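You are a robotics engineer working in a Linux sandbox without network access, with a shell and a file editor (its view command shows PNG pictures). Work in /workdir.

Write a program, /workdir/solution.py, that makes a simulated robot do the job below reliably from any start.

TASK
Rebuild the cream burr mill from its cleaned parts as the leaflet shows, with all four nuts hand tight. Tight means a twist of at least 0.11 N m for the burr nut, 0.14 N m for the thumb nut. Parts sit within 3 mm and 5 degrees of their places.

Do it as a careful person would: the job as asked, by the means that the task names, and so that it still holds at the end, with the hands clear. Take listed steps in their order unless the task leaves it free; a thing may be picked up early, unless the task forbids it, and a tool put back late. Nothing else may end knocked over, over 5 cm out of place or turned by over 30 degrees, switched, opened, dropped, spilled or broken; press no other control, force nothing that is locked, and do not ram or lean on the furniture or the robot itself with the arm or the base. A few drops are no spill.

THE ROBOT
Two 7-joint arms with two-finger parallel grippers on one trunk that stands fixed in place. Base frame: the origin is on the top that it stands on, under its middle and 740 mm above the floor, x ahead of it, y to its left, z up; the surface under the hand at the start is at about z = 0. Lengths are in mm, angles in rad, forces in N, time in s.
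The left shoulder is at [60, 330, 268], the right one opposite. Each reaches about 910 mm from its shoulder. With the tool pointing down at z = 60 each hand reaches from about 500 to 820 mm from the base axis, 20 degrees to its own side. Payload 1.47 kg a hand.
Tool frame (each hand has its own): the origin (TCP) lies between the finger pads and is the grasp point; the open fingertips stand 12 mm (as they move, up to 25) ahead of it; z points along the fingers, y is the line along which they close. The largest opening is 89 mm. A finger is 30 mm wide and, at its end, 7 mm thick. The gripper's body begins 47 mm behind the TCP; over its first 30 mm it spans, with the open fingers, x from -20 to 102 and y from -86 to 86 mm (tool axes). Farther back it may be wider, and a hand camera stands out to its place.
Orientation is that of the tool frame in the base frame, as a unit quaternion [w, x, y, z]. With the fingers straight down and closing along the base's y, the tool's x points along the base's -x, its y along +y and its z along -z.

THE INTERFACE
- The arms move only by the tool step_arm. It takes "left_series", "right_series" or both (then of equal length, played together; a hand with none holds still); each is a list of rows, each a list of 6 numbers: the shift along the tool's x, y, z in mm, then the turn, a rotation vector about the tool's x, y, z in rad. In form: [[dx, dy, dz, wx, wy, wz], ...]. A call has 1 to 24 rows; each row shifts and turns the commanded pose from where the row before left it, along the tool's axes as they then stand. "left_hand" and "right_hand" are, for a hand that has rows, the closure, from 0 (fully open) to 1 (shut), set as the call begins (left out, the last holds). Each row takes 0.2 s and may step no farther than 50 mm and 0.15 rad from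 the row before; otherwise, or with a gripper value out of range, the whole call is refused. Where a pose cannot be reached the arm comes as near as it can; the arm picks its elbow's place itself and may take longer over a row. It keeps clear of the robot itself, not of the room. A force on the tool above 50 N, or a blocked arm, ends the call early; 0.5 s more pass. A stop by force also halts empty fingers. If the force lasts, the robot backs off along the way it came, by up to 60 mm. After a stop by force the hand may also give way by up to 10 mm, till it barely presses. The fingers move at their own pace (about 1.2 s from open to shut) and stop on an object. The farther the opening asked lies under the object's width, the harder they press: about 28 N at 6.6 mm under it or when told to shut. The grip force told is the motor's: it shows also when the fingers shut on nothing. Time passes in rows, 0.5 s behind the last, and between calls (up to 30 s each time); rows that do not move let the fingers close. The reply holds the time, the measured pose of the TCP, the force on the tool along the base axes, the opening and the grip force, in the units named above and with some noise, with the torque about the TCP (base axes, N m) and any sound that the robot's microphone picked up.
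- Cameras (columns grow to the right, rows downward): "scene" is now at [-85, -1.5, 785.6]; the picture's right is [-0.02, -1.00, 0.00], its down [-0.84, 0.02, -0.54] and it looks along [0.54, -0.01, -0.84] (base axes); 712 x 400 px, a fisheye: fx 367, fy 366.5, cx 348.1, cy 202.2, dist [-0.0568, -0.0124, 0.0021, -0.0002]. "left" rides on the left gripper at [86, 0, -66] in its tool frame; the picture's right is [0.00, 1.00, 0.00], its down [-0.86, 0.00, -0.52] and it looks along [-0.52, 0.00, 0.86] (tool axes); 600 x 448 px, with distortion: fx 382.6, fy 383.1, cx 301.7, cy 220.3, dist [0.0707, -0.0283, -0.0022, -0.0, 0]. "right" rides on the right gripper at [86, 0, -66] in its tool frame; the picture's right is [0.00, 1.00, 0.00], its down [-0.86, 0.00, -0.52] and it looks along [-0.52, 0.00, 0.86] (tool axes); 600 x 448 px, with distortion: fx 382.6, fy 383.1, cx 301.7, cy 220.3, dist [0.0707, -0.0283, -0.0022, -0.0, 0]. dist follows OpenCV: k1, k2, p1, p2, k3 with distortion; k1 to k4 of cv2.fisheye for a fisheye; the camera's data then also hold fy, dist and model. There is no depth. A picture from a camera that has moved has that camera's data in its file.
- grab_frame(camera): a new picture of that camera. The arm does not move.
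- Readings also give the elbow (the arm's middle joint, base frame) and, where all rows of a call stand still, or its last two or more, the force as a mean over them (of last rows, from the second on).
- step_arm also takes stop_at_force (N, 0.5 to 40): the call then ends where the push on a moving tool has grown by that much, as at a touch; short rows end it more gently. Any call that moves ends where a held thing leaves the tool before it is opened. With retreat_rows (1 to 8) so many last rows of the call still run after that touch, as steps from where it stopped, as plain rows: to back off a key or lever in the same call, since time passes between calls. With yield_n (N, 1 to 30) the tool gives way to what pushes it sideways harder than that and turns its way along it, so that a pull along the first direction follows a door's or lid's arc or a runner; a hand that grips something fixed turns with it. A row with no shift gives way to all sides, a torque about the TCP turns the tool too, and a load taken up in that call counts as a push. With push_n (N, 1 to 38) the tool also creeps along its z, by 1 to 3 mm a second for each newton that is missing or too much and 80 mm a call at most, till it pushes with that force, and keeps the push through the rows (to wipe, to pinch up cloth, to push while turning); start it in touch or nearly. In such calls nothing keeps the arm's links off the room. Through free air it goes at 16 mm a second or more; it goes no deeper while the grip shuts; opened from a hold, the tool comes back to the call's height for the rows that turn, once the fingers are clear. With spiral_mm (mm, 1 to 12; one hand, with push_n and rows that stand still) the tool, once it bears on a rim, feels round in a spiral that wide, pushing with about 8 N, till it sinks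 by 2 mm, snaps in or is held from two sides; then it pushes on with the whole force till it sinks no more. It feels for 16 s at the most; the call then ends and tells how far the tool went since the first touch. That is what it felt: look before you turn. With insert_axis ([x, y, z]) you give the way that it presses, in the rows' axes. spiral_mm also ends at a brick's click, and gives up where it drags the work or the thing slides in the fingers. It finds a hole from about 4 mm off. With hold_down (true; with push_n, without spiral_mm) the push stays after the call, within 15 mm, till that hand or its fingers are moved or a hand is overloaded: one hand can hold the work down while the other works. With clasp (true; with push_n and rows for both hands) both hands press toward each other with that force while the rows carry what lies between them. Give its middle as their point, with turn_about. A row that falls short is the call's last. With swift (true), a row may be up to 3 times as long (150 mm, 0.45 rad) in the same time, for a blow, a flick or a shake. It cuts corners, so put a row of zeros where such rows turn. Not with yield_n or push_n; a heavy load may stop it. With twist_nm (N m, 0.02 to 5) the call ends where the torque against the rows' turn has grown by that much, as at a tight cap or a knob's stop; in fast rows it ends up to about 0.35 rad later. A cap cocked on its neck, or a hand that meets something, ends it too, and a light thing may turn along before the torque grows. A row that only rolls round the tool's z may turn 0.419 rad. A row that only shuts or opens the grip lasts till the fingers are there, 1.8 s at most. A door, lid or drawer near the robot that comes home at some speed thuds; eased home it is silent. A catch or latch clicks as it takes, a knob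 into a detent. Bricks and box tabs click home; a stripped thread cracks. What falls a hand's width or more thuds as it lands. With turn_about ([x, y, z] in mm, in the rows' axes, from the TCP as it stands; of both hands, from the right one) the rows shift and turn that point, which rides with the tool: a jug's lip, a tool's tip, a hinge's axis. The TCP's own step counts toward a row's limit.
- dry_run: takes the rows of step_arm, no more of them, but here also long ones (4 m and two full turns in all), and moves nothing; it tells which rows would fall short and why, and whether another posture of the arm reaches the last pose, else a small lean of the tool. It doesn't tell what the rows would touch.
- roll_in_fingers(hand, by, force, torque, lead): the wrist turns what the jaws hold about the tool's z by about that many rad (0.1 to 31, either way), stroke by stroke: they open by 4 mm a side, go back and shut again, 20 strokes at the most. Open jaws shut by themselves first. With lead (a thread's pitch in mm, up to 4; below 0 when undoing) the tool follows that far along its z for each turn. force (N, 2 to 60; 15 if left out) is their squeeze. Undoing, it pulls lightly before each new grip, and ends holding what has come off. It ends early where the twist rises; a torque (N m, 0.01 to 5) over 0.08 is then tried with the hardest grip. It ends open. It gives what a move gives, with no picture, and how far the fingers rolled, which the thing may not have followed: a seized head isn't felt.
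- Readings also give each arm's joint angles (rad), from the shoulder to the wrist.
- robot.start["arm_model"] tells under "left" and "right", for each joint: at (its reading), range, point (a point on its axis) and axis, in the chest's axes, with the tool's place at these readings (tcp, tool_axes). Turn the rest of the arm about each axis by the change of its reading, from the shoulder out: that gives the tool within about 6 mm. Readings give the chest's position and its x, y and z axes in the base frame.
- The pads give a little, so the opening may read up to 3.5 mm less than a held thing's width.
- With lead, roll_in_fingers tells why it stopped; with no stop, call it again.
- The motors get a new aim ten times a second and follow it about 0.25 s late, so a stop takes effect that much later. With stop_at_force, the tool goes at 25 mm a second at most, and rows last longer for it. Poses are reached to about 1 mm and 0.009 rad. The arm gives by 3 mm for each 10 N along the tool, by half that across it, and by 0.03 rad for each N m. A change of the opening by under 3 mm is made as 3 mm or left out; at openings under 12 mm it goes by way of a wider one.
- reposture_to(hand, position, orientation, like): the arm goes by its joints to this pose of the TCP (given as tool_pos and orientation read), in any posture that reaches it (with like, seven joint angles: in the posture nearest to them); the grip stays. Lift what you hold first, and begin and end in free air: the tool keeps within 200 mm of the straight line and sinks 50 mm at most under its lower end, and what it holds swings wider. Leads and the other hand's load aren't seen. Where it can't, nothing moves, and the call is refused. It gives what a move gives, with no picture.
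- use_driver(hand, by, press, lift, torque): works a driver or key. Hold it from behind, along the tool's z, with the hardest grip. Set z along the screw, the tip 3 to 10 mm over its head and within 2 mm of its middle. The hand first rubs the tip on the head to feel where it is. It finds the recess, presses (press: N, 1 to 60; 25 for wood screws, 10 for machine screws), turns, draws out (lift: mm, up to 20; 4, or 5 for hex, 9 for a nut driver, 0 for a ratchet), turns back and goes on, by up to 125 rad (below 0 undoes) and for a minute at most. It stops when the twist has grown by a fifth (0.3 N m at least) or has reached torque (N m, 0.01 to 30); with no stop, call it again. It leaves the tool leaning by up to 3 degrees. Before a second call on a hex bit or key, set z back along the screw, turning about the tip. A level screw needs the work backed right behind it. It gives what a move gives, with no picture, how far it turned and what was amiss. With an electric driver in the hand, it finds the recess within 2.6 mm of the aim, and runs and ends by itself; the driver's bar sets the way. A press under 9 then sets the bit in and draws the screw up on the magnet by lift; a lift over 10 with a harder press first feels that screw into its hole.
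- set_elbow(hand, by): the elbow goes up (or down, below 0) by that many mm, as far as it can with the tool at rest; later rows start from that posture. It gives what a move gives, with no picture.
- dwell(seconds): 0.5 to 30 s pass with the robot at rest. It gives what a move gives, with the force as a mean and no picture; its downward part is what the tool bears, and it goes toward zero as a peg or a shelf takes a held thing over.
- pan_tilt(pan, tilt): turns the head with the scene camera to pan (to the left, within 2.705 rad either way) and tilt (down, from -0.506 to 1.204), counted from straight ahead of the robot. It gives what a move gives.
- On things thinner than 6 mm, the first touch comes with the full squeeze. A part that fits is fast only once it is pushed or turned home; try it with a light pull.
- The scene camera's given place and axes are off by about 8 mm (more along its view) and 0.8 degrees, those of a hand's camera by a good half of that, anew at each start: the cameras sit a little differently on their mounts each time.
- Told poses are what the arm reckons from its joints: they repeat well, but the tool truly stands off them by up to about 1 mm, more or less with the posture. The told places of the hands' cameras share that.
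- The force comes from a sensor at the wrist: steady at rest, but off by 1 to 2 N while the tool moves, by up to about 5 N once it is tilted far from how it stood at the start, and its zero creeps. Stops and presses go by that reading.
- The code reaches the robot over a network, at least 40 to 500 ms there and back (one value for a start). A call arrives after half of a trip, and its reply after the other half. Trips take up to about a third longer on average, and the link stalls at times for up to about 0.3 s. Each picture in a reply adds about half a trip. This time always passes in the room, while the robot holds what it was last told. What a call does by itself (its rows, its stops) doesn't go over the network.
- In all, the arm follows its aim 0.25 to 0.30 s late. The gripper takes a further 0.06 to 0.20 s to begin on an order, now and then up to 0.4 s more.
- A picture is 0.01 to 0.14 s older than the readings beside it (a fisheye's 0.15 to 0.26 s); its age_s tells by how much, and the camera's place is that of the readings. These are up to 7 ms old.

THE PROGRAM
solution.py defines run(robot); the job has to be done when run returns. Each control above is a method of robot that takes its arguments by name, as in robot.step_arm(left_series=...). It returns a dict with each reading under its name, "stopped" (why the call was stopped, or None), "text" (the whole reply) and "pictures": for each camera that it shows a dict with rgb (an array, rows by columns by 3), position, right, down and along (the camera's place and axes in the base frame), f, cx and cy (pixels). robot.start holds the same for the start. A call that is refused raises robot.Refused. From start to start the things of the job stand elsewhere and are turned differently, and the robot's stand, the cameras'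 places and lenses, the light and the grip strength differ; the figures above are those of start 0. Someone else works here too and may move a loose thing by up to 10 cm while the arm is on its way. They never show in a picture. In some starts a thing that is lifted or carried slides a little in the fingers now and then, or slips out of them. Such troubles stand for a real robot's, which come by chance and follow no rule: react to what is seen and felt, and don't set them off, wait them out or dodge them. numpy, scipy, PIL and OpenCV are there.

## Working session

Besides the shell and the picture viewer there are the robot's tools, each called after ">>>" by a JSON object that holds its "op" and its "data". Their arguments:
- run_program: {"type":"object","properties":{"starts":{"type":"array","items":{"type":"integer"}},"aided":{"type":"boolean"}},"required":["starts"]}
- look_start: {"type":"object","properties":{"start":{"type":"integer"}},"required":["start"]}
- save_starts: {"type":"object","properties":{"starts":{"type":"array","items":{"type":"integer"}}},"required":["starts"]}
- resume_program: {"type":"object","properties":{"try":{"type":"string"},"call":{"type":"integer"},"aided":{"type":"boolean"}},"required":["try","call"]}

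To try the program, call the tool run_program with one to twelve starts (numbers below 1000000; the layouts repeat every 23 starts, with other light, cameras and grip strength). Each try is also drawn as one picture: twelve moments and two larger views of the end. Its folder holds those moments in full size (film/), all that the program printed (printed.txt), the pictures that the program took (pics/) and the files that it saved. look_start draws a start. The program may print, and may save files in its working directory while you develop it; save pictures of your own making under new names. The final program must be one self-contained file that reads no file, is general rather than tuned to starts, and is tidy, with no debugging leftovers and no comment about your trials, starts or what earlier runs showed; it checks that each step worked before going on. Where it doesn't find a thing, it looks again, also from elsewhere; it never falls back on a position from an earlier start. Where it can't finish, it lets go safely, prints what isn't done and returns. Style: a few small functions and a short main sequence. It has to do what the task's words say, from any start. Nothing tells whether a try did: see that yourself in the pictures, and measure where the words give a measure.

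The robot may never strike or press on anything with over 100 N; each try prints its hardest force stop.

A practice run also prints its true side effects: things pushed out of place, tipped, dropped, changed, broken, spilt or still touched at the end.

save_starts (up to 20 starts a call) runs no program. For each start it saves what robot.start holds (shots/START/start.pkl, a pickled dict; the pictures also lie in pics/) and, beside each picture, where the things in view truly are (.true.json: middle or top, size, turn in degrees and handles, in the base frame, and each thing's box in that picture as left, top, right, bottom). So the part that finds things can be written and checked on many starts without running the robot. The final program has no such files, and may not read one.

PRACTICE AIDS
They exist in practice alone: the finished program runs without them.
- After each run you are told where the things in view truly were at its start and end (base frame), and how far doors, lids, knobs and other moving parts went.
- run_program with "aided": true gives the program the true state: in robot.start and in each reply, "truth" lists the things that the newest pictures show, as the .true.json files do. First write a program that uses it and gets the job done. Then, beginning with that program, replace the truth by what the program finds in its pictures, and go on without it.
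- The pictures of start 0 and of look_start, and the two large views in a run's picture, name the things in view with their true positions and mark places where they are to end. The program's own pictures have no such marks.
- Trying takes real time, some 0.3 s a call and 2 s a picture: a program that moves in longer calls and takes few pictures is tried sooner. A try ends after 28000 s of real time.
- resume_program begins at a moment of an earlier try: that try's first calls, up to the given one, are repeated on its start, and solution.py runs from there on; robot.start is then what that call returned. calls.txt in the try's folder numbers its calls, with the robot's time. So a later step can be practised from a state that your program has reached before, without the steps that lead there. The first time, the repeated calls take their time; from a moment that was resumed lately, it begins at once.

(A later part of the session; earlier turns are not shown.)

View /workdir/runs/054_start105/film.png

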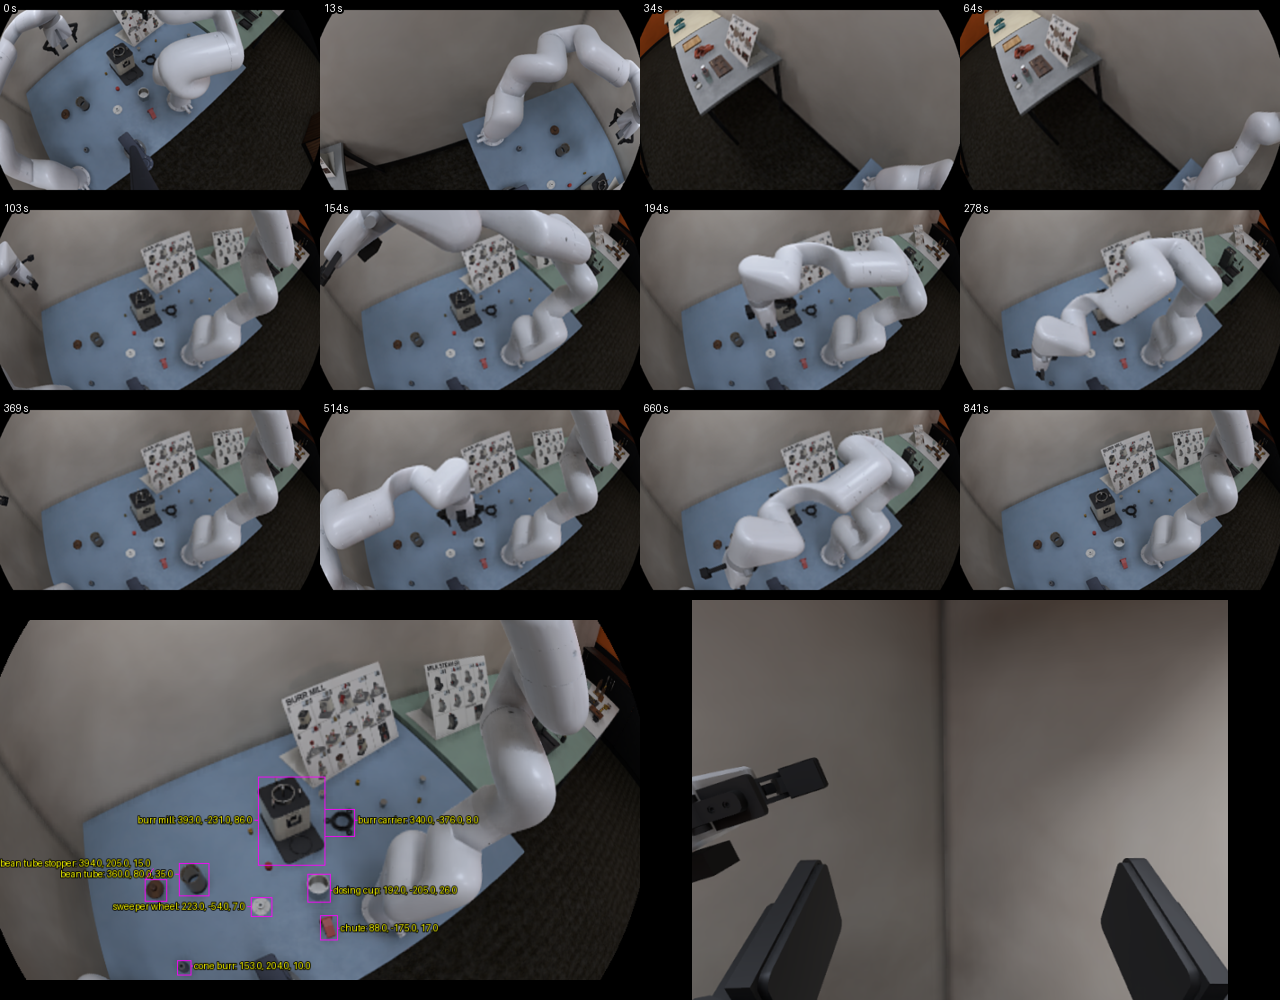

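View /workdir/runs/054_start108/film.png

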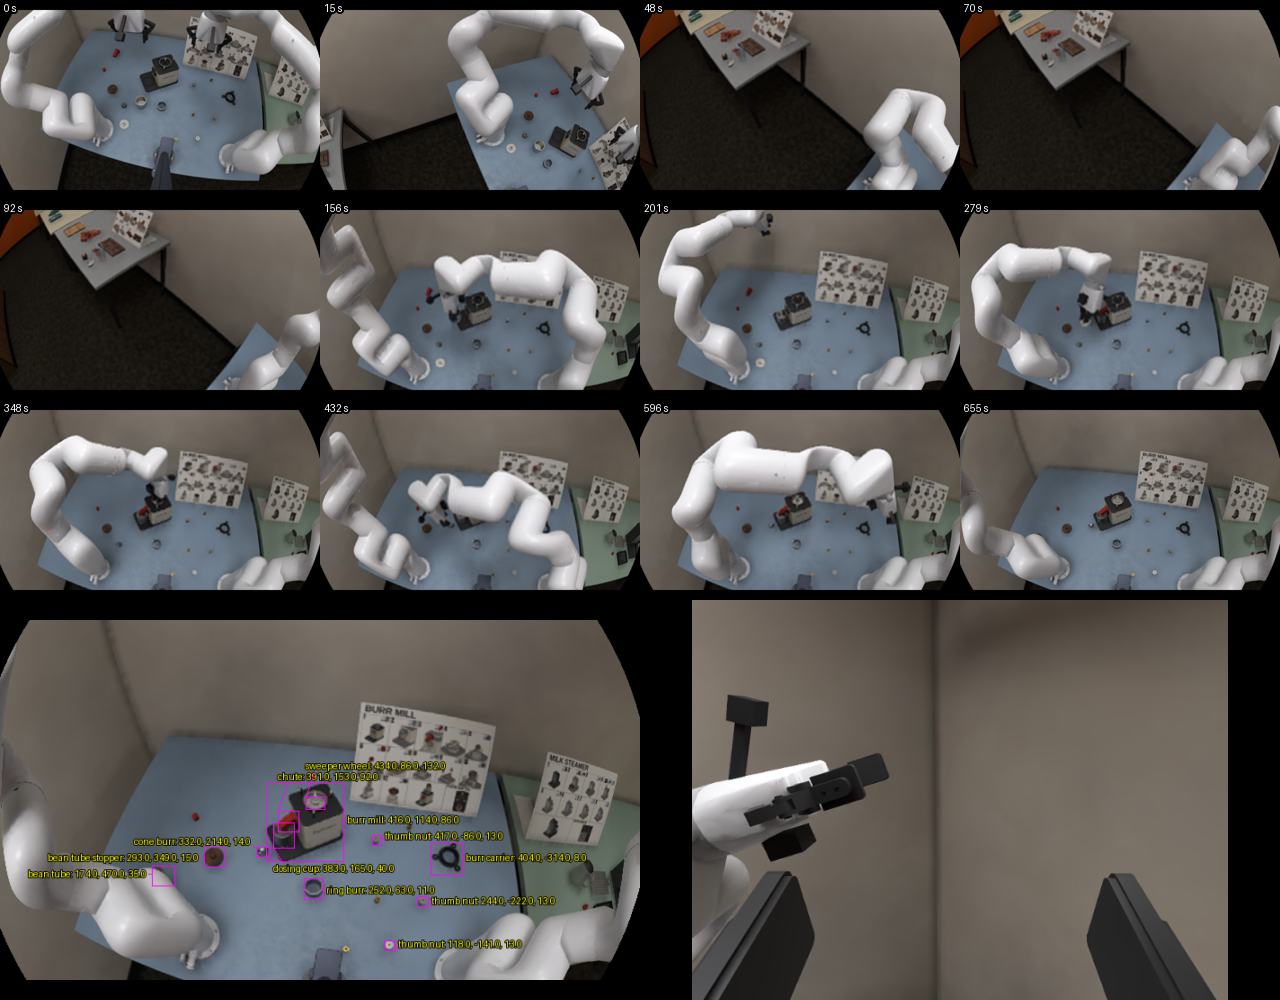

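```bash
cd /workdir
cat src/j_plan.py src/l_main.py
```

```text
# ---------------------------------------------------------------- choosing hand, hold and way

MARGINS = (6.0, 3.0, 0.0)  # of room round the arm: the wider ones are tried first
BACK_OFF = 70.0  # how far from a part on the table the hand begins its straight approach


@dataclass
class Reach:
    """A way to get a hand over a thing: its cost, the thing turned as it suits, and the posture to come by."""
    cost: float
    hand: str = None
    hold: Hold = None
    thing: Thing = None
    posture: np.ndarray = None


def opening(width):
    return min(width + 18, 89)


def best_reach(bot, hand, hold, things, rise, space, margin, extra=0.0, rolls=()):
    """The best of these things to come down on; there the tool must also have room to roll by these angles."""
    grip = hold.grip(things[0].kind) if hold else bot.grips[hand]
    positions, axes = (np.array(x) for x in zip(*(tool_for(thing, grip) for thing in things)))
    back = -BACK_OFF * axes[:, :, 2] if rise is None else rise * UP
    line, axes = np.stack([positions + back, positions + back / 2, positions], 1), np.stack([axes] * 3, 1)
    failed = [q for q in bot.shunned[hand] if np.linalg.norm((tool_pose(hand, q)[0] - things[0].place)[:2]) < 100]
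    cost, k, posture = best_posture(space, line, axes, bot.joints(hand), failed, margin + 5 * len(failed), extra, rolls)
    return Reach(cost) if k is None else Reach(cost, hand, hold, things[k], posture)


def reach_table(bot, hand, hold, part, margin, turns=None):
    """For taking a part from the table, or setting it down there."""
    turns = np.arange(part.kind.alike) * 2 * PI / part.kind.alike if turns is None else turns
    space = bot.space(hand, opening(hold.gap(part.kind) if hold else bot.gap(hand)), [part], part.place)
    return best_reach(bot, hand, hold, [part.turned(a) for a in turns], None, space, margin)


def safe_height(bot):
    """A height at which a part's foot passes over the mill and all that is on it."""
    return 20 + max(thing.place[2] + thing.kind.height for thing in [bot.mill] + bot.mounted)


def reach_seat(bot, hand, hold, step, margin):
    seats = [step.seated(bot.mill).turned(a) for a in hold.turns]
    space = bot.space(hand, step.kind.width + 8, [bot.mill] + bot.mounted, seats[0].place)
    askew = 2 * np.abs(hold.turns) * (np.ptp(hold.turns) < 1)
    rise = max(safe_height(bot) - step.seat[2], step.kind.height - step.kind.tips + 25)
    strokes = (0.3, 0.6, -0.2, -0.6) if step.twist else ()
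    return best_reach(bot, hand, hold, seats, rise, space, margin, askew, strokes)


def leaning_holds(kind):
    """Holds for a part that is only to be moved on the table; the chute and what lies may also be taken by their ends."""
    pitches, chute = (0.0, -0.3, 0.3, -0.55, 0.55, -0.8, -1.0), kind.proper is CHUTE
    yaws, tips = (0.0,) if kind.alike == 24 else (PI / 2, -PI / 2), 1.5 * (kind in (SPACER, BURR_NUT))
    lying = kind.fallen and abs(kind.fallen.tilt - PI / 2) < 0.3
    length = kind.proper.height if lying else 46 * (kind is CHUTE)
    return ([Hold(yaw, 8 * np.sign(pitch) * (not chute), pitch, tips=tips, spare=10 * chute) for pitch in pitches for yaw in yaws]
            + [Hold(yaw, 8 * np.sign(pitch), pitch, width=length, tips=1) for pitch in pitches[1:5] for yaw in (0, PI) if length])


def free_spots(bot, part):
    """Places on the table with room for the part: first those on its way to the mill, and well in front of the robot."""
    spots = level_grid(bot.room.middle, 800, 40).reshape(-1, 3)
    to_robot = cdist(spots[:, :2], [(0, 0), *(shoulder[:2] for shoulder in SHOULDER.values())]).min(1)
    room = np.min([block_distance(spots, blocks_of(bot.things)), block_distance(spots, bot.mill.blocks()) - 55,
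                   to_robot - 170, bot.room.inside_edge(spots) - 40], 0) - part.kind.radius
    way = np.linalg.norm(spots - part.place, axis=1) + 0.3 * np.linalg.norm(spots - bot.mill.place, axis=1)
    way += 3 * np.maximum(120 - spots[:, 0], 0) + 2 * np.maximum(280 - to_robot, 0) - 3 * np.minimum(room, 70)
    return spots[room > 25][np.argsort(way[room > 25])]


def relay(bot, takes, hold, hand=None):
    """One of these ways to take a part, and where to set it down so that a hand then gets it with this hold."""
    for take in takes[:4]:
        kind, then = take.thing.kind, hand or take.hand
        spots = [spot for spot in free_spots(bot, take.thing)
                 if all(230 < np.linalg.norm((spot - SHOULDER[h])[:2]) < 700 for h in (take.hand, then))]
        for spot in spots[:30]:
            for yaw in bot.rng.permutation(np.arange(max(8 // kind.alike, 1)) * PI / 4):
                there = Thing(kind, spot, turn(2, yaw))
                leave = reach_table(bot, take.hand, take.hold, there, 14.0)
                if leave.cost < 2.5 and reach_table(bot, then, hold, there, 14.0).cost < 2.5:
                    return take, leave
    return None


def ranked(reaches):
    return sorted((reach for reach in reaches if reach.hand), key=lambda reach: reach.cost + 1.5 * abs(reach.hold.pitch))


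def cheapest(reaches):
    """The best of the reaches that are found with the widest margin; reaches is a function of that."""
    return next(filter(None, (ranked(reaches(margin)) for margin in MARGINS)), [])


def required(way):
    if not way:
        raise Trouble("no hand gets at it")
    return way


def best_of(reaches):
    return required(reaches)[0]


def seat_reaches(bot, step):
    return cheapest(lambda margin: [reach_seat(bot, hand, hold, step, margin) for hand in HANDS for hold in step.holds])


def table_reaches(bot, part, holds):
    return cheapest(lambda margin: [reach_table(bot, hand, hold, part, margin) for hand in HANDS for hold in holds])


def plan(bot, part, step):
    """How to take the part, and where to: its seat, or a spot on the table if no hand can take it straight there."""
    seats = seat_reaches(bot, step)
    for margin in MARGINS if seats else ():
        direct = [(reach_table(bot, seat.hand, seat.hold, part, margin), seat) for seat in seats]
        if any(take.hand for take, _ in direct):
            return min(direct, key=lambda pair: pair[0].cost + pair[1].cost)
        takes = ranked(reach_table(bot, hand, hold, part, margin) for hand in HANDS for hold in leaning_holds(part.kind))
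        if way := relay(bot, takes, seats[0].hold, seats[0].hand):
            return way
    bot.shunned = {hand: [] for hand in HANDS}
    raise Trouble("no hand gets at it")


MILL_HOLDS = [hold for angle in STUD_ANGLES for hold in shifted(angle, 5.0, (0.0,))]  # by its ring, between the studs


def hemmed_in(bot, part):
    return not any(reach_table(bot, hand, hold, part, MARGINS[0]).hand for hold in leaning_holds(part.kind) for hand in HANDS)


def in_the_way(bot, part):
    """A neighbour that has to go first, if no hand gets at the part with room to spare."""
    near = sorted((other for other in bot.loose if 0 < apart(other, part) < 80 + other.kind.radius), key=lambda t: apart(t, part))
    return near and hemmed_in(bot, part) and next((other for other in near if not hemmed_in(bot, other)), None)


def crowding(mill, hemmed):
    """How much too close the mill stands to these parts, or a seat to an arm's base; its front needs most room."""
    seats, bases = mill.at([step.seat for step in STEPS]), np.array(list(SHOULDER.values()))
    short = np.where(seats[:, 2] < 100, 175, 150) - cdist(seats[:, :2], bases[:, :2]).min(1)
    return max(short.max(), 100 - distance_from(mill, hemmed))


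def distance_from(mill, things):
    foot = MILL.prisms[0].foot
    return block_distance(mill.at(strung(foot, np.roll(foot, -1, 0), 5)[0]), blocks_of(things)).min()


def roomier_place(bot):
    """The mill, shifted by a little if it is crowded; if it can be, where no part is in its way."""
    hemmed = [part for part in bot.loose if distance_from(bot.mill, [part]) < 85 and hemmed_in(bot, part)]
    if crowding(bot.mill, hemmed) < 15:
        return bot.mill
    places = [bot.mill.moved(np.r_[38 * way, 0, 0, 0]) for way in CIRCLE]
    places = [mill for mill in places if distance_from(mill, [bot.leaflet]) > 25 and np.linalg.norm(mill.place) > 200]
    return min(places, key=lambda mill: crowding(mill, hemmed) + 8 * (distance_from(mill, bot.loose) < 20), default=bot.mill)


# ---------------------------------------------------------------- the job

def calibrate(bot, hand, pictures):
    """Measures how a hand's camera sits, taking more pictures with it as long as its fingers don't show well."""
    cells = table_cells(bot.room)
    cells = cells[np.linalg.norm((cells - SHOULDER[hand])[:, :2], axis=1) < 500]
    for _ in range(4):
        own = [picture for picture in pictures if picture.hand == hand]
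        if len(own) >= 4:
            with suppress(Trouble):
                bot.mount[hand][:] = mount_from_fingers(own)
                return
        pictures += photograph(bot, cells, hands=[hand])


def missing(bot):
    """The parts that are still to be put on and that are not known to be anywhere."""
    at_hand = Counter(thing.kind.proper for thing in bot.loose + list(filter(None, bot.grips.values())))
    return Counter(step.kind for step in STEPS if step not in bot.done) - at_hand


def look_for_parts(bot, pictures):
    for thing in bot.things:
        hide(pictures, thing)
    bot.loose += find_parts(pictures, bot.room, missing(bot), bot.things, bot.upset)


def survey(bot, pictures):
    """Finds the mill and all parts anew from these pictures, and takes more from elsewhere while any is missing."""
    if not pictures:
        raise Trouble("no hand gets a view of the table")
    bot.leaflet = bot.leaflet or find_large(LEAFLET, pictures, bot.room)
    hide(pictures, bot.leaflet)
    bot.mill = find_large(MILL, pictures, bot.room, bot.mill)
    bot.call("pan_tilt", pan=float(np.arctan2(bot.mill.place[1], bot.mill.place[0] + 85)), tilt=0.9)
    cells = table_cells(bot.room)
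    for height, anew in ((400.0, False), (360.0, True), (320.0, False), (None, None)):
        bot.loose = []
        look_for_parts(bot, pictures)
        bot.room.unknown = 45.0
        if not missing(bot) or not height:
            return
        pictures += photograph(bot, cells if anew else left_out(cells, pictures), height)


def recover(bot, kind, thorough):
    """Empties the hands and looks for what is missing: round where it was, then if need be all over the table."""
    places = [bot.last_seen] + [bot.pose(hand)[0] * (1, 1, 0) for hand in HANDS if bot.pose(hand)[0][2] < 400]
    for hand in HANDS:
        with suppress(Trouble):
            check_held(bot, hand)
            bot.at_seat = False
            put_aside(bot, hand)
    cells = table_cells(bot.room)
    if kind in missing(bot) and not bot.at_seat and bot.last_seen is not None:
        look_for_parts(bot, photograph(bot, cells[cdist(cells, places).min(1) < 140], 360.0))
    if thorough or not bot.at_seat and not any(part.kind.proper is kind for part in bot.loose):
        survey(bot, photograph(bot, cells))


def make_room(bot):
    """Shifts the mill a little if it stands so close to an arm's base that no hand gets at a seat or a part."""
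    goal = roomier_place(bot)
    for _ in range(10):
        if apart(bot.mill, goal) < 8:
            return
        part = next((part for part in bot.loose if distance_from(goal, [part]) < 20), None)
        with attempt(bot, (part or bot.mill).kind.proper, thorough=False):
            move_aside(bot, part) if part else shift_mill(bot, goal)


@contextmanager
def attempt(bot, kind, thorough):
    """If the work with this kind of part fails, makes things ready for another try."""
    try:
        yield
    except FAILURES as trouble:
        print(f"{kind.name}: {trouble}; trying again")
        bot.upset.add(kind)
        with suppress(*FAILURES):
            recover(bot, kind, thorough or isinstance(trouble, Lost))


def carry_out(bot, step):
    """Takes a part of the step's kind to its seat, by way of a spot on the table if need be."""
    for hand in HANDS:
        if bot.grips[hand]:
            put_aside(bot, hand)
    if bot.at_seat:
        bot.at_seat = False
        return fit(bot, best_of(seat_reaches(bot, step)), step)
    for _ in range(8):
        part = min((p for p in bot.loose if p.kind.proper is step.kind), key=lambda p: apart(p, bot.mill), default=None)
        if not part:
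            bot.at_seat = bot.offered is step
            raise Trouble("it is not to be seen")
        with suppress(Misjudged):
            if neighbour := in_the_way(bot, part):
                move_aside(bot, neighbour)
            elif part.kind.fallen:
                stand_up(bot, part)
            else:
                pick, put = plan(bot, part, step)
                take(bot, part, pick)
                if put.thing.place[2] > 0:
                    return fit(bot, put, step)
                set_down(bot, put)
    raise Trouble("no hand gets it to its seat")


def assemble(bot):
    for step in STEPS[len(bot.done):]:
        bot.shunned = {hand: [] for hand in HANDS}
        for tries in range(1, 10):
            with attempt(bot, step.kind, thorough=tries % 4 == 0):
                carry_out(bot, step)
                break
        else:
            return


def run(robot):
    bot = Bot(robot)
    try:
        bot.room = Room(look_round(bot))
        pictures = photograph(bot, table_cells(bot.room))
        for hand in HANDS:
            calibrate(bot, hand, pictures)
        survey(bot, pictures)
        make_room(bot)
        assemble(bot)
    except FAILURES as trouble:
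        print(trouble)
    for hand in HANDS:
        with suppress(Trouble):
            put_aside(bot, hand)
    with suppress(Trouble):
        bot.go("left", bot.rest("left", FAR))
    left = [step.kind.name for step in STEPS if step not in bot.done]
    print("Not done: " + ", ".join(left) if left else "The mill is rebuilt.")
```

```bash
cd /workdir; sed -n 1,270p src/k_hand.py
```

```text
# ---------------------------------------------------------------- taking parts and setting them down

IN_FINGERS = np.array([0.7, 0.7, 1.0, 0.02, 0.02, 0.03])


def close_look(bot, hand, part):
    """A picture of a part at the fingers, with what may stand before it."""
    picture = bot.look(hand)
    picture.blind = picture.covered([picture.fingers], 5)
    near = [t for t in [bot.mill] + bot.mounted + bot.loose
            if apart(t, part) < t.kind.radius + 90 and t.place[2] + t.kind.height > part.place[2]]
    picture.screens = [t for t in near if t.kind is not part.kind or apart(t, part) > 9]
    return picture


@contextmanager
def working(bot, reach, away=None):
    """Takes the hand to where its work begins; whatever happens then, it ends by drawing straight back as far."""
    hand, (start, axes) = reach.hand, tool_pose(reach.hand, reach.posture)
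    away, there = -axes[:, 2] if away is None else away, False
    try:
        bot.go(hand, reach.posture, reach.thing.place)
        there = True
        yield
    except Blocked:
        bot.shunned[hand].append(reach.posture)
        raise
    finally:
        for _ in range(3 * there):
            here = bot.pose(hand)[0]
            if (start - here) @ away < 3 or not bot.slide(hand, here + (start - here) @ away * away, stop_at_force=10):
                break
            let_go(bot, hand)


def let_go(bot, hand):
    bot.grip(hand, min(bot.gap(hand) + 8, 89))
    bot.grips[hand] = None


def squeeze(bot, hand, width, spare=0.0):
    bot.grip(hand, width - 9)
    if not -2.5 < bot.gap(hand) - width < 2.5 + spare:
        bot.grip(hand, max(width, bot.gap(hand)) + 8)
        bot.grips[hand] = None
        raise Trouble("it is not between the fingers")


def check_held(bot, hand):
    if not bot.grips[hand] or bot.now[f"{hand}_gripper_force"] < 5:
        bot.grips[hand] = None
        raise Trouble("it has slipped out of the fingers")


def verified(picture, seen, part):
    """What was seen in the part's stead, in that one of its like turns which is nearest to the part's."""
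    if support(picture, seen)[0] < 0.12 or colour_match(picture, seen) < 0.002:
        raise Trouble("it is not where it was")
    period = 2 * PI / seen.kind.alike
    return seen.turned(np.round(wrap(part.yaw - seen.yaw) / period) * period)


def spotted(bot, hand, part, reach):
    """The part where the hand's camera shows it, within reach pixels of where it was thought to be."""
    picture = close_look(bot, hand, part)
    if support(picture, part)[1] < 0.3:
        return part
    yaws = (-0.2, 0.0, 0.2) if part.kind.fallen and part.kind.alike < 24 else None
    return verified(picture, best_stance(picture, part, around(picture.project(part.middle), reach), yaws), part)


def examined(bot, hand, part):
    """How the part lies, from pictures on three sides: the camera circles it as the tool rolls."""
    back, on = free_sweep(bot, hand, [], (15,))
    pictures = []
    for angle in (back, on - back, -on):
        roll(bot, hand, angle, stop_at_force=10)
        pictures.append(close_look(bot, hand, part))
    seen = likeliest(pictures, part)
    return verified(max(pictures, key=lambda p: support(p, seen)[0]), seen, part)


def take(bot, part, reach):
    """Picks a part up from the table."""
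    hand, seen, hold = reach.hand, reach.thing, reach.hold
    bot.last_seen, bot.offered, wide = part.place, None, opening(hold.gap(part.kind))
    bot.grip(hand, min(bot.gap(hand), wide))
    with working(bot, reach):
        bot.grip(hand, wide)
        bot.loose.remove(part)
        if part.kind.proper in bot.upset:
            seen = examined(bot, hand, seen)
        for back in (max(part.kind.height - (hold.tips or part.kind.tips), 10) + 8, 0.0):
            seen = spotted(bot, hand, seen, 10 if seen.kind.fallen else 25)
            if seen.kind is not part.kind or apart(seen, part) > 12 or abs(wrap(seen.yaw - reach.thing.yaw)) > 0.3:
                bot.loose.append(seen)
                raise Misjudged("it stands otherwise than it seemed")
            position, axes = tool_for(seen, hold.grip(part.kind))
            bot.settle(hand, position - (back + 3) * axes[:, 2], axes)
        bot.slide(hand, position, axes, step=1.5, stop_at_force=4)
        seen = spotted(bot, hand, seen, 6)
        squeeze(bot, hand, hold.gap(part.kind), hold.spare)
        position, axes = bot.pose(hand)
        seen = replace(seen, place=seen.place + (position - seen.place) @ axes[:, 1] * axes[:, 1])
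        with suppress(Trouble):
            seen = spotted(bot, hand, seen, 8)
        bot.holds(hand, seen)
    check_held(bot, hand)


def as_shown(picture, part):
    """The held part, moved where the picture clearly shows it so: slid in the fingers, tipped between them or spun."""
    across, pin, _ = picture.fingers.axes.T @ part.axes
    pads, drops = UP * (part.kind.tips + part.kind.height) / 2, np.arange(-6, max(part.kind.height - part.kind.tips, 10), 1.5)
    slid = [fitted(part.moved(np.r_[x * across - drop * UP, 0, 0, 0]), [picture], IN_FINGERS) for drop in drops for x in (-3, 0, 3)]
    tipped = [fitted(part.moved(np.r_[np.cross(pads, pin), pin] * angle), [picture], IN_FINGERS, (2.5, 1.5, 1.5))
              for angle in np.r_[-6:0, 1:7] * 0.05 if part.kind.radius > 20]

    def likelihood(thing):
        shift = thing.middle - part.middle
        return support(picture, thing)[0] - 0.015 * min(np.linalg.norm(shift), 4) - 0.04 * (np.clip(shift[2], 0, 3) + (thing in tipped))

    best, unmoved = max(slid + tipped, key=likelihood), fitted(part, [picture], 0.15 * IN_FINGERS, (1.5, 1.5))
    if support(picture, best)[0] > max(0.22, 1.35 * support(picture, unmoved)[0] + 0.03):
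        part = best
    spun = [fitted(part.turned(angle), [picture], IN_FINGERS) for angle in np.arange(-6, 7) * 0.05 if part.kind is CARRIER]
    best = max(spun, key=lambda thing: support(picture, thing)[0], default=part)
    return best if abs(wrap(best.yaw - part.yaw)) > 0.06 else part


def check_grip(bot, hand):
    """Makes sure that the part is still in the fingers and measures how it sits there; gives the picture."""
    check_held(bot, hand)
    picture = close_look(bot, hand, bot.held(hand))
    bot.holds(hand, as_shown(picture, bot.held(hand)))
    return picture


def lower(bot, hand, height, force=4):
    """Lowers the held part gently till it bears on something or its foot is at this height; gives its foot's height."""
    bot.slide(hand, bot.pose(hand)[0] + (height - bot.held(hand).place[2]) * UP, step=1.5, stop_at_force=force)
    return bot.held(hand).place[2]


def bring(bot, hand, thing):
    """Moves the held part through free air till it stands as this thing does."""
    bot.settle(hand, *tool_for(thing, bot.grips[hand]))


def raised(thing, height):
    return replace(thing, place=np.r_[thing.place[:2], height])


def set_down(bot, reach):
    hand = reach.hand
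    with working(bot, reach):
        check_held(bot, hand)
        bring(bot, hand, raised(reach.thing, 28.0))  # it may have slid down in the fingers
        lower(bot, hand, -7.0)
        bot.loose.append(raised(reach.thing, 0.0))
        let_go(bot, hand)


def put_aside(bot, hand):
    """Sets what the hand holds down at a free spot."""
    check_held(bot, hand)
    for spot in free_spots(bot, bot.held(hand))[:60]:
        there = Thing(bot.grips[hand].kind, spot)
        leave = reach_table(bot, hand, None, there, 14.0, turns=np.arange(12) * PI / 6)
        if leave.cost < 2.5:
            return set_down(bot, leave)
    raise Trouble("there is no free spot for it")


def move_aside(bot, part):
    reach = best_of(table_reaches(bot, part, leaning_holds(part.kind)))
    take(bot, part, reach)
    put_aside(bot, reach.hand)


def stand_up(bot, part):
    """Takes a fallen part with the hand leaning one way, and sets it down leaning the other.

    That is a little short of a quarter turn, and the part tips over the rest: from its side onto its foot.
    """
    hold = Hold(PI / 2, -4.5, 0.3, spare=10 * (part.kind.proper is CHUTE))
    reaches = table_reaches(bot, part, [hold])
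    if not reaches:
        pick, put = required(relay(bot, table_reaches(bot, part, leaning_holds(part.kind)), hold))
        take(bot, part, pick)
        return set_down(bot, put)
    hand, itself = reaches[0].hand, part.kind.fallen
    take(bot, part, reaches[0])
    held, axes = bot.grips[hand], downward(0.0, -0.95).T
    foot, up = held.at(itself.place), axes[:, 2]
    lowest = min((held.at(prism.corners) @ up).min() for prism in part.kind.prisms)
    bot.grips[hand] = Thing(itself.kind, foot + (lowest - foot @ up) * up, axes)
    put_aside(bot, hand)


# ---------------------------------------------------------------- putting parts on the mill

GIVE = 0.9  # mm for each N by which a pressing hand may lag behind its aim
NEAR_SEAT = np.array([3.0, 3.0, 3.0, 0.0, 0.0, 0.03])
DIP_IN = np.array([  # a wide part's way into a close fit: shifts along and across its lean, height over the rim, lean
    (-2, 0, 5, 1), (-2, 0, 3, 1), (-2, 0, 1.5, 1), (-2, 0, 0.5, 1), (-2, 0, -0.3, 1),  # its low edge dips in
    (-1, 0, -0.3, 1), (0, 0.7, -0.3, 1), (0.8, -0.7, -0.3, 1), (1.3, 0, -0.3, 1), (1.3, 0, -0.5, 1),  # and meets the wall
    (1.3, 1, -1, 1), (1.3, 1, -1.3, 1), (1.3, -1, -1.7, 1), (1.3, -1, -2.1, 1), (1.3, 0.9, -2.5, 1), (1.2, 0.9, -3, 1),
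    (1, -0.7, -3.5, 0.85), (0.6, 0, -4, 0.7), (0.2, 0, -4.5, 0.4), (0, 0, -5, 0.15), (0, 0, -5, 0)]) * (1, 1, 1, 0.07)


def screened(pictures, things):
    """Copies of the pictures that are blind where these things show."""
    copies = [copy(picture) for picture in pictures]
    for picture in copies:
        picture.blind = picture.blind | picture.covered(things, 8)
    return copies


def measure_mill(bot, pictures, near):
    """Measures where the mill stands, most exactly at a point in its own frame; it may have been pushed a little."""
    bare = screened(pictures, bot.mounted)
    mill = fitted(bot.mill, bare, NEAR_SEAT, (12, 8, 5, 3, 2, 1.5) if len(pictures) == 1 else (4, 2.5, 1.5))
    if support(bare[0], mill)[0] < 0.35:
        pushed = [fitted(bot.mill.moved(np.r_[shift, 0, 0, angle]), bare[:1], 2 * NEAR_SEAT, (12, 8, 5, 3, 2, 1.5))
                  for shift in np.r_[[(0, 0, 0)], 10 * CIRCLE[::6], 20 * CIRCLE[3::6]] for angle in np.arange(-2, 3) * 0.12]
        mill = max([mill] + pushed, key=lambda thing: support(bare[0], thing)[0] + 0.08 * (thing is mill))
    if support(bare[0], mill)[0] < 0.17:
        raise Lost("the mill is not where it was")
    sight = mill.at(near) - bare[-1].camera()[0]  # along which a picture tells least
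    bot.mill = replace(mill, place=mill.place - sight * mill.place[2] / min(sight[2], -50))
    bot.mill.place[2] = 0


def locate(bot, step, pictures):
    """The step's seat as the pictures show it."""
    measure_mill(bot, pictures, step.seat)
    seat = step.seated(bot.mill)
    if step.guide:
        guide = next(done.seated(bot.mill) for done in bot.done if done.kind is step.guide)
        clear = screened(pictures, [thing for thing in bot.mounted if thing.kind in (BURR_NUT, THUMB_NUT)])
        seen = best_shift(clear[0], guide, around(clear[0].project(guide.middle), 6))[1]
        seen = fitted(seen, clear, np.array([2, 2, 0.7, *[0.02 * (step.guide is TUBE)] * 2, 0.02]))
        seat.place += seen.at(step.guide.height * UP) - guide.at(step.guide.height * UP)
    return seat


def shift_mill(bot, goal):
    """Takes the bare mill by its ring and moves it just over the table."""
    reach = best_of(table_reaches(bot, bot.mill, MILL_HOLDS))
    hand, ring = reach.hand, MILL.tips * UP
    bot.grip(hand, opening(MILL.width))
    with working(bot, reach):
        for back in (45.0, 0.0):
            measure_mill(bot, [bot.look(hand)], ring)
            position, axes = tool_for(bot.mill, reach.hold.grip(MILL))
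            bot.settle(hand, position + back * UP, axes)
        squeeze(bot, hand, MILL.width)
        there = position + goal.place - bot.mill.place
        bot.follow(hand, [(point, axes) for point in np.r_[np.linspace(position, there, 14) + 3 * UP, [there + UP, there]]])
        bot.mill = raised(replace(bot.mill, place=bot.mill.place + bot.pose(hand)[0] - position), 0.0)
        bot.grip(hand, opening(MILL.width))
    measure_mill(bot, [bot.look(hand)], ring)


def aim(bot, hand, step, twist):
    """Brings the held part close over its seat, looking twice on the way; gives the seat."""
    pictures = []
    for above in (14.0, 4.0):
        pictures += screened([check_grip(bot, hand)], [bot.held(hand)])
```

```bash
cd /workdir; cat src/e_room.py; cat src/f_bot.py
```

```text
# ---------------------------------------------------------------- the room and the ways through it

BASES = [block(shoulder, 0, (radius, radius), top, radius)
         for shoulder in SHOULDER.values() for radius, top in ((63, 66), (49, 315))]


def block_distance(points, blocks):
    x, y, yaw, half_x, half_y, corner, top = np.array(blocks, float).reshape(-1, 7).T
    dx, dy = points[..., 0, None] - x, points[..., 1, None] - y
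    along = np.abs(dx * np.cos(yaw) + dy * np.sin(yaw)) - half_x
    across = np.abs(dy * np.cos(yaw) - dx * np.sin(yaw)) - half_y
    beside = np.hypot(np.maximum(along, 0), np.maximum(across, 0)) - corner
    return np.hypot(np.maximum(beside, 0), np.maximum(points[..., 2, None] - top, 0)).min(-1, initial=1e3)


def ball_distance(points, balls):
    return (cdist(points.reshape(-1, 3), balls[:, :3]) - balls[:, 3]).min(1).reshape(points.shape[:-1])


class Room:
    """The table, with a wall on each side where no floor shows.  Beside it all below TALL counts as taken."""
    TALL = 300.0

    def __init__(self, pictures):
        middle, self.yaw, self.half, floor = find_table(pictures)
        self.middle = np.r_[middle, 0]
        self.unknown = 270.0  # things up to this height may stand anywhere until they have been found
        bases, floor = self.local(np.array(list(SHOULDER.values()))), self.local(floor)
        self.low, self.high = (
            sign * np.where((sign * floor > self.half + 500).sum(0) > 100, self.half + 400,
                            np.maximum(self.half - 10, (sign * bases).max(0) + 215)) for sign in (-1, 1))

    def local(self, points):
        return ((points - self.middle) @ turn(2, self.yaw))[..., :2]

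    def inside_edge(self, points):
        return (self.half - np.abs(self.local(points))).min(-1)

    def inside_walls(self, points):
        return np.minimum(self.local(points) - self.low, self.high - self.local(points)).min(-1)


@dataclass
class Space:
    """Tells how far an arm in given postures keeps from the room, the things in it and the robot."""
    hand: str
    gap: float
    load: list
    room: Room
    other_arm: np.ndarray
    blocks: list
    arm_blocks: list = field(default_factory=list)  # these only the arm has to avoid, not the hand

    @cached_property
    def shape(self):
        return body(self.gap, self.load)

    def clearance(self, q, hand_low=False):
        if len(q) > 80:
            return np.r_[self.clearance(q[:80], hand_low), self.clearance(q[80:], hand_low)]
        links, points, radius = self.shape
        balls = place_balls(self.hand, q, links, points)
        out, links, radius = balls[:, links >= 2], links[links >= 2], radius[links >= 2]
        height = out[..., 2]
        gaps = [self.room.inside_walls(out), ball_distance(out, self.other_arm) - 5, ball_distance(out, FIXED),
                block_distance(out, self.blocks),
                np.where(links < 7, block_distance(out, self.arm_blocks), 1e3),
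                np.where(np.isin(links, (5, 6)), block_distance(out, BASES) - 20, 1e3),
                np.where(links > 2, np.maximum(self.room.inside_edge(out) + 90, height - Room.TALL), 1e3),
                np.where((links == 2) | (links == 7) & hand_low, 1e3, height - self.room.unknown)]
        return np.min([(np.min(gaps, 0) - radius).min(1), self.self_clearance(balls), self.berth_clearance(q)], 0)

    def berth_clearance(self, q):
        links, points, radius = berth(self.gap)
        balls = place_balls(self.hand, q, links, points)
        clear = (np.minimum(block_distance(balls, BASES), ball_distance(balls, self.other_arm) + 5) - radius).min(1)
        return np.maximum(clear, 3 + clear / 2)  # to cut into it a little only makes the arm fall short

    def self_clearance(self, balls):
        links, _, radius = self.shape
        apart = links[:, None] - links[None]
        i, j = np.nonzero((apart >= 4) | (apart == 3) & (links[:, None] == 7))
        return (np.linalg.norm(balls[:, i] - balls[:, j], axis=-1) - radius[i] - radius[j]).min(1) + 8

    def is_free(self, a, b, margin):
        """Whether the straight way between two postures keeps the margin; near its ends, as much as they do."""
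        length = joint_distance(a, b)
        for count in (7, 3 + int(length / 0.04)):
            steps = np.linspace(0, 1, count)
            way = a + steps[:, None] * (b - a)
            clear = np.minimum(self.clearance(way), wrist_out(way) - 50)
            needed = np.minimum(clear[0] + 60 * length * steps, clear[-1] + 60 * length * (1 - steps)) - 3
            if (clear < np.minimum(needed, margin)).any():
                return False
        return True

    def detours(self, start, goal, rng, tilt, margin):
        """Free postures to go by, the nearest first; without tilt the hand points as it does at the ends."""
        via = start + rng.random((600, 1)) * (goal - start)
        via[::3, 0], via[1::3, 0] = start[0], goal[0]
        shift = rng.normal(size=(600, 3)) * rng.uniform(0.1, 1.0, (600, 1)) * (0.4, 1.0, 1.0)
        via[:, [0, 1, 3]] += shift
        via[:, 5] -= shift[:, 1] + shift[:, 2]
        via += tilt * (0.5 * rng.normal(size=via.shape) * (1, 1, 0.3, 1, 0.3, 1, 1)
                       + rng.random((600, 1)) * (REST - via) * (0, 1, 1, 1, 1, 1, 0))
        via = via[ordinary(via)]
        via = rng.permutation(via[self.clearance(via) > margin + 5])[:120]
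        return via[np.argsort(joint_distance(start, via) + joint_distance(via, goal))]

    def route(self, start, goal, rng, margin):
        """Postures from start to goal with free straight ways between them, if there are such."""
        if self.is_free(start, goal, margin):
            return [start, goal]
        trees = [[start]], [[goal]]
        for tilt in (0.0, 0.0, 0.3, 0.6, 1.0, 1.0, 1.0):
            for q in self.detours(start, goal, rng, tilt, margin):
                ways = []
                for tree in trees:
                    tried = tree[:1] + sorted(tree[1:], key=lambda way: joint_distance(way[-1], q))[:2]
                    ways.append(next((way for way in tried if self.is_free(way[-1], q, margin)), None))
                    if ways[-1]:
                        tree.append(ways[-1] + [q])
                if all(ways):
                    return self.shortened(ways[0] + [q] + ways[1][::-1], margin)
        return []

    def shortened(self, path, margin):
        if len(path) < 3:
            return path
        far = next(k for k in range(len(path) - 1, 0, -1) if k == 1 or self.is_free(path[0], path[k], margin))
        return path[:1] + self.shortened(path[far:], margin)


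REST = np.array([0.0, -0.45, 0.0, 1.1, 0.0, 0.6, 0.0])  # raised over its base, out of the other arm's way


def joint_distance(a, b):
    return np.linalg.norm((a - b) * (1.0, 1.0, 0.8, 0.8, 0.5, 0.5, 0.2), axis=-1)


# ---------------------------------------------------------------- the robot

FAR = np.array([1e3, 0.0, 0.0])


class Bot:
    """The robot's controls, its newest readings and what is known of the things round it."""

    def __init__(self, robot):
        self.robot, self.now, self.rng = robot, dict(robot.start), np.random.default_rng(0)
        self.mount = {hand: np.zeros(6) for hand in HANDS}
        self.grips = dict.fromkeys(HANDS)  # what each hand holds, in its tool frame
        self.shunned = {hand: [] for hand in HANDS}  # postures from which a hand did not get to its work
        self.room = self.leaflet = self.mill = None
        self.last_seen = None  # where the part in work last stood on the table
        self.offered = None  # the step whose seat it has been brought to since then
        self.at_seat = False  # whether it is to be sought there first
        self.upset = set()  # the kinds of parts that may have fallen over
        self.loose, self.done = [], []  # the parts on the table, and the steps whose parts are on the mill

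    @property
    def mounted(self):
        return [step.seated(self.mill) for step in self.done]

    @property
    def things(self):
        return [thing for thing in (self.leaflet, self.mill) if thing] + self.mounted + self.loose

    def held(self, hand):
        (position, axes), grip = self.pose(hand), self.grips[hand]
        return Thing(grip.kind, position + axes @ grip.place, axes @ grip.axes)

    def holds(self, hand, thing):
        """Notes that the hand has this thing where it now stands."""
        position, axes = self.pose(hand)
        self.grips[hand] = Thing(thing.kind, (thing.place - position) @ axes, axes.T @ thing.axes)

    def call(self, control, **arguments):
        try:
            reply = getattr(self.robot, control)(**arguments)
        except self.robot.Refused as refusal:
            raise Refusal(f"{control} was refused: {refusal}") from None
        if control != "dry_run":
            self.now.update(reply)
        return reply

    def look(self, camera):
        data = self.call("grab_frame", camera=camera)["pictures"][camera]
        if camera not in HANDS:
            return Picture(data, np.zeros(6))
        robot = np.vstack([self.balls(camera, 6), self.balls(other_hand(camera)), FIXED])
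        return HandPicture(data, self.mount[camera], camera, fingers(*self.pose(camera), self.gap(camera)), robot)

    def balls(self, hand, last_link=7, posture=None):
        links, points, radius = body(self.gap(hand))
        q = self.joints(hand) if posture is None else posture
        return np.c_[place_balls(hand, q[None], links, points)[0], radius][links <= last_link]

    def pose(self, hand):
        w, x, y, z = self.now[f"{hand}_orientation"]
        return np.array(self.now[f"{hand}_tool_pos"]), Rotation.from_quat([x, y, z, w]).as_matrix()

    def joints(self, hand):
        return np.array(self.now[f"{hand}_joint angles"])

    def gap(self, hand):
        return self.now[f"{hand}_finger_gap"]

    def weight(self, hand):
        return -self.call("dwell", seconds=0.6)[f"{hand}_ft_force"][2]

    def follow(self, hand, poses, **options):
        """Moves the tool through poses, a row for each; returns why it stopped early, if it did."""
        poses = [self.pose(hand)] + poses
        rows = [np.r_[(b - a) @ axes, Rotation.from_matrix(axes.T @ then).as_rotvec()].tolist()
                for (a, axes), (b, then) in zip(poses, poses[1:])]
        for first in range(0, len(rows), 24):
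            stopped = self.call("step_arm", **{f"{hand}_series": rows[first:first + 24]}, **options)["stopped"]
            if stopped:
                return stopped
        return None

    def slide(self, hand, position, axes=None, step=20.0, **options):
        """Moves the tool along a straight line, by steps of this length at most."""
        here, now = self.pose(hand)
        spin = np.zeros(3) if axes is None else Rotation.from_matrix(now.T @ axes).as_rotvec()
        count = int(np.ceil(max(np.linalg.norm(position - here) / step, np.linalg.norm(spin) / 0.12, 1)))
        return self.follow(hand, [(here + share * (position - here), now @ Rotation.from_rotvec(share * spin).as_matrix())
                                  for share in np.arange(1, count + 1) / count], **options)

    def settle(self, hand, position, axes):
        """Brings the tool to a pose through what should be free air."""
        for _ in range(2):
            if self.slide(hand, position, axes, step=10, stop_at_force=6):
                raise Blocked("the hand met something")
            miss = np.linalg.norm(self.pose(hand)[0] - position)
            if miss < 0.9:
                return
        if miss > 2.5:
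            raise Blocked("the hand does not get there")

    def grip(self, hand, gap):
        if abs(gap - self.gap(hand)) > 1:
            self.call("step_arm", **{f"{hand}_series": [[0.0] * 6], f"{hand}_hand": float(np.clip(1 - gap / 89, 0, 1))})

    def space(self, hand, gap=None, touching=(), work=None):
        """The room for one arm; its hand may come close to the things that it is to be touching.

        With a point to work at, the other arm is taken to be parked for that.
        """
        other, grip = other_hand(hand), self.grips[hand]
        load = grip and [[*grip.middle, np.hypot(grip.kind.radius, grip.kind.height / 2)]]
        others = [thing for thing in self.things if all(apart(thing, t) > 1 for t in touching)]
        return Space(hand, self.gap(hand) if gap is None else gap, load, self.room,
                     self.balls(other, posture=None if work is None else self.rest(other, work)),
                     blocks_of(others), blocks_of(touching))

    def rest(self, hand, work):
        """A posture raised over the arm's base; with work close to that, one with its shoulder turned away."""
        to_middle, to_work = ((point - SHOULDER[hand]) * MIRROR[hand] for point in (self.room.middle, work))
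        if np.hypot(*to_work[:2]) < 300:
            for angle in wrap(np.arctan2(to_work[1], to_work[0]) + np.array([1.3, 0.9, 1.7, 0.5, 2.1, 0.1, 2.5, -0.3])):
                q = np.r_[angle, REST[1:]]
                if abs(angle) < 2.2 and self.room.inside_walls(tool_pose(hand, q)[0]) > 110:
                    return q
        return np.r_[np.arctan2(to_middle[1], to_middle[0]), REST[1:]]

    def reposture(self, hand, q):
        position, axes = tool_pose(hand, q)
        return self.call("reposture_to", hand=hand, position=position.tolist(), like=q.tolist(),
                         orientation=np.roll(Rotation.from_matrix(axes).as_quat(), 1).tolist())["stopped"]

    def glide(self, hand, goal):
        """Goes slowly to a posture near by; the robot keeps the tool's way but picks the elbow's itself."""
        start = self.joints(hand)
        (a, now), (b, then) = tool_pose(hand, start), tool_pose(hand, goal)
        count = int(max(np.linalg.norm(b - a) / 18, Rotation.from_matrix(now.T @ then).magnitude() / 0.1)) + 1
        return self.follow(hand, [tool_pose(hand, q) for q in np.linspace(start, goal, count + 1)[1:]])

    def stretch(self, hand, q):
        """One stretch of a way: briskly with an empty hand, slowly with a part in it."""
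        carrying = self.grips[hand] is not None
        stopped = carrying and self.glide(hand, q)
        if not stopped and (not carrying or joint_distance(self.joints(hand), q) > 0.2):
            try:
                stopped = self.reposture(hand, q)
            except Refusal:
                stopped = self.glide(hand, q)
        if stopped or joint_distance(self.joints(hand), q) > 0.9:
            raise Blocked(f"the arm did not keep to its way ({stopped})")

    def travel(self, hand, goal):
        """Takes the arm to a posture, in stretches so short that it keeps to the planned way; tells if there was one."""
        space, there = self.space(hand), self.balls(hand, posture=goal)
        if (ball_distance(there[:, :3], space.other_arm) < there[:, 3]).any():
            return False
        path = space.route(self.joints(hand), goal, self.rng, 25.0) or space.route(self.joints(hand), goal, self.rng, 12.0)
        for a, b in zip(path, path[1:]):
            for q in np.linspace(a, b, int(joint_distance(a, b) / (0.3 if self.grips[hand] else 0.7)) + 2)[1:]:
                self.stretch(hand, q)
        return bool(path)

    def park(self, hand, work=FAR):
        rest = self.rest(hand, work)
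        return joint_distance(self.joints(hand), rest) < 0.25 or self.travel(hand, rest)

    def go(self, hand, goal, work=FAR):
        """Parks the other arm and takes this one to a posture; from beside the other's base this one moves first."""
        other = other_hand(hand)
        if np.hypot(*(self.pose(hand)[0] - SHOULDER[other])[:2]) < 300 and self.travel(hand, goal) and self.park(other, work):
            return
        if not self.park(other, work):
            self.park(hand)
        if not (self.park(other, work) and self.travel(hand, goal)):
            raise Blocked("no free way for the arm")


def other_hand(hand):
    return HANDS[hand == "left"]


def best_posture(space, positions, axes, near, shunned, margin, extra, rolls):
    """Picks among ways through a few poses (options by poses), with these rolls at the last: cost, index, first posture."""
    options, poses = positions.shape[:2]
    q = postures(space.hand, positions, axes).reshape(options, poses, -1, 7).swapaxes(1, 2)
    stops = joint_room(q).min(-1)
    usable = ordinary(q).all(-1) & (np.nan_to_num(np.abs(np.diff(q, axis=2)), nan=9).max((2, 3), initial=0) < 0.9)
    for posture in shunned:
        usable &= np.linalg.norm((q[:, :, 0] - posture) * (1, 2, 0, 2, 0, 2, 0.5), axis=-1) > 0.45
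    odd = np.abs(q[..., 2]).max(-1) + np.abs(q[..., 4]).max(-1)
    cost = odd + 0.25 * joint_distance(q[:, :, 0], near) + 2 * np.maximum(0.3 - stops, 0)
    cost += 3 * np.maximum(0.85 - q[..., 3], 0).max(-1) + np.reshape(extra, (-1, 1))
    order = np.argsort(np.where(usable, cost, np.inf), axis=None)[:usable.sum()]
    best = (np.inf, None, None)
    for batch in np.split(order, np.arange(100, len(order), 100)):
        option, way = np.unravel_index(batch, cost.shape)
        if not len(batch) or cost[option[0], way[0]] > best[0]:
            break
        passed = np.vstack([*q[option, way].swapaxes(0, 1), *(rolled(space.hand, q[option, way, -1], a) for a in rolls)])
        clear = np.where(joint_room(passed) > 0.05, space.clearance(passed, hand_low=True), -1).reshape(-1, len(batch)).min(0)
        total = np.where(clear >= margin, cost[option, way] + 0.06 * np.maximum(margin + 22 - clear, 0), np.inf)
        k = np.argmin(total)
        if total[k] < best[0]:
            best = (total[k], option[k], q[option[k], way[k], 0])
    return best
```

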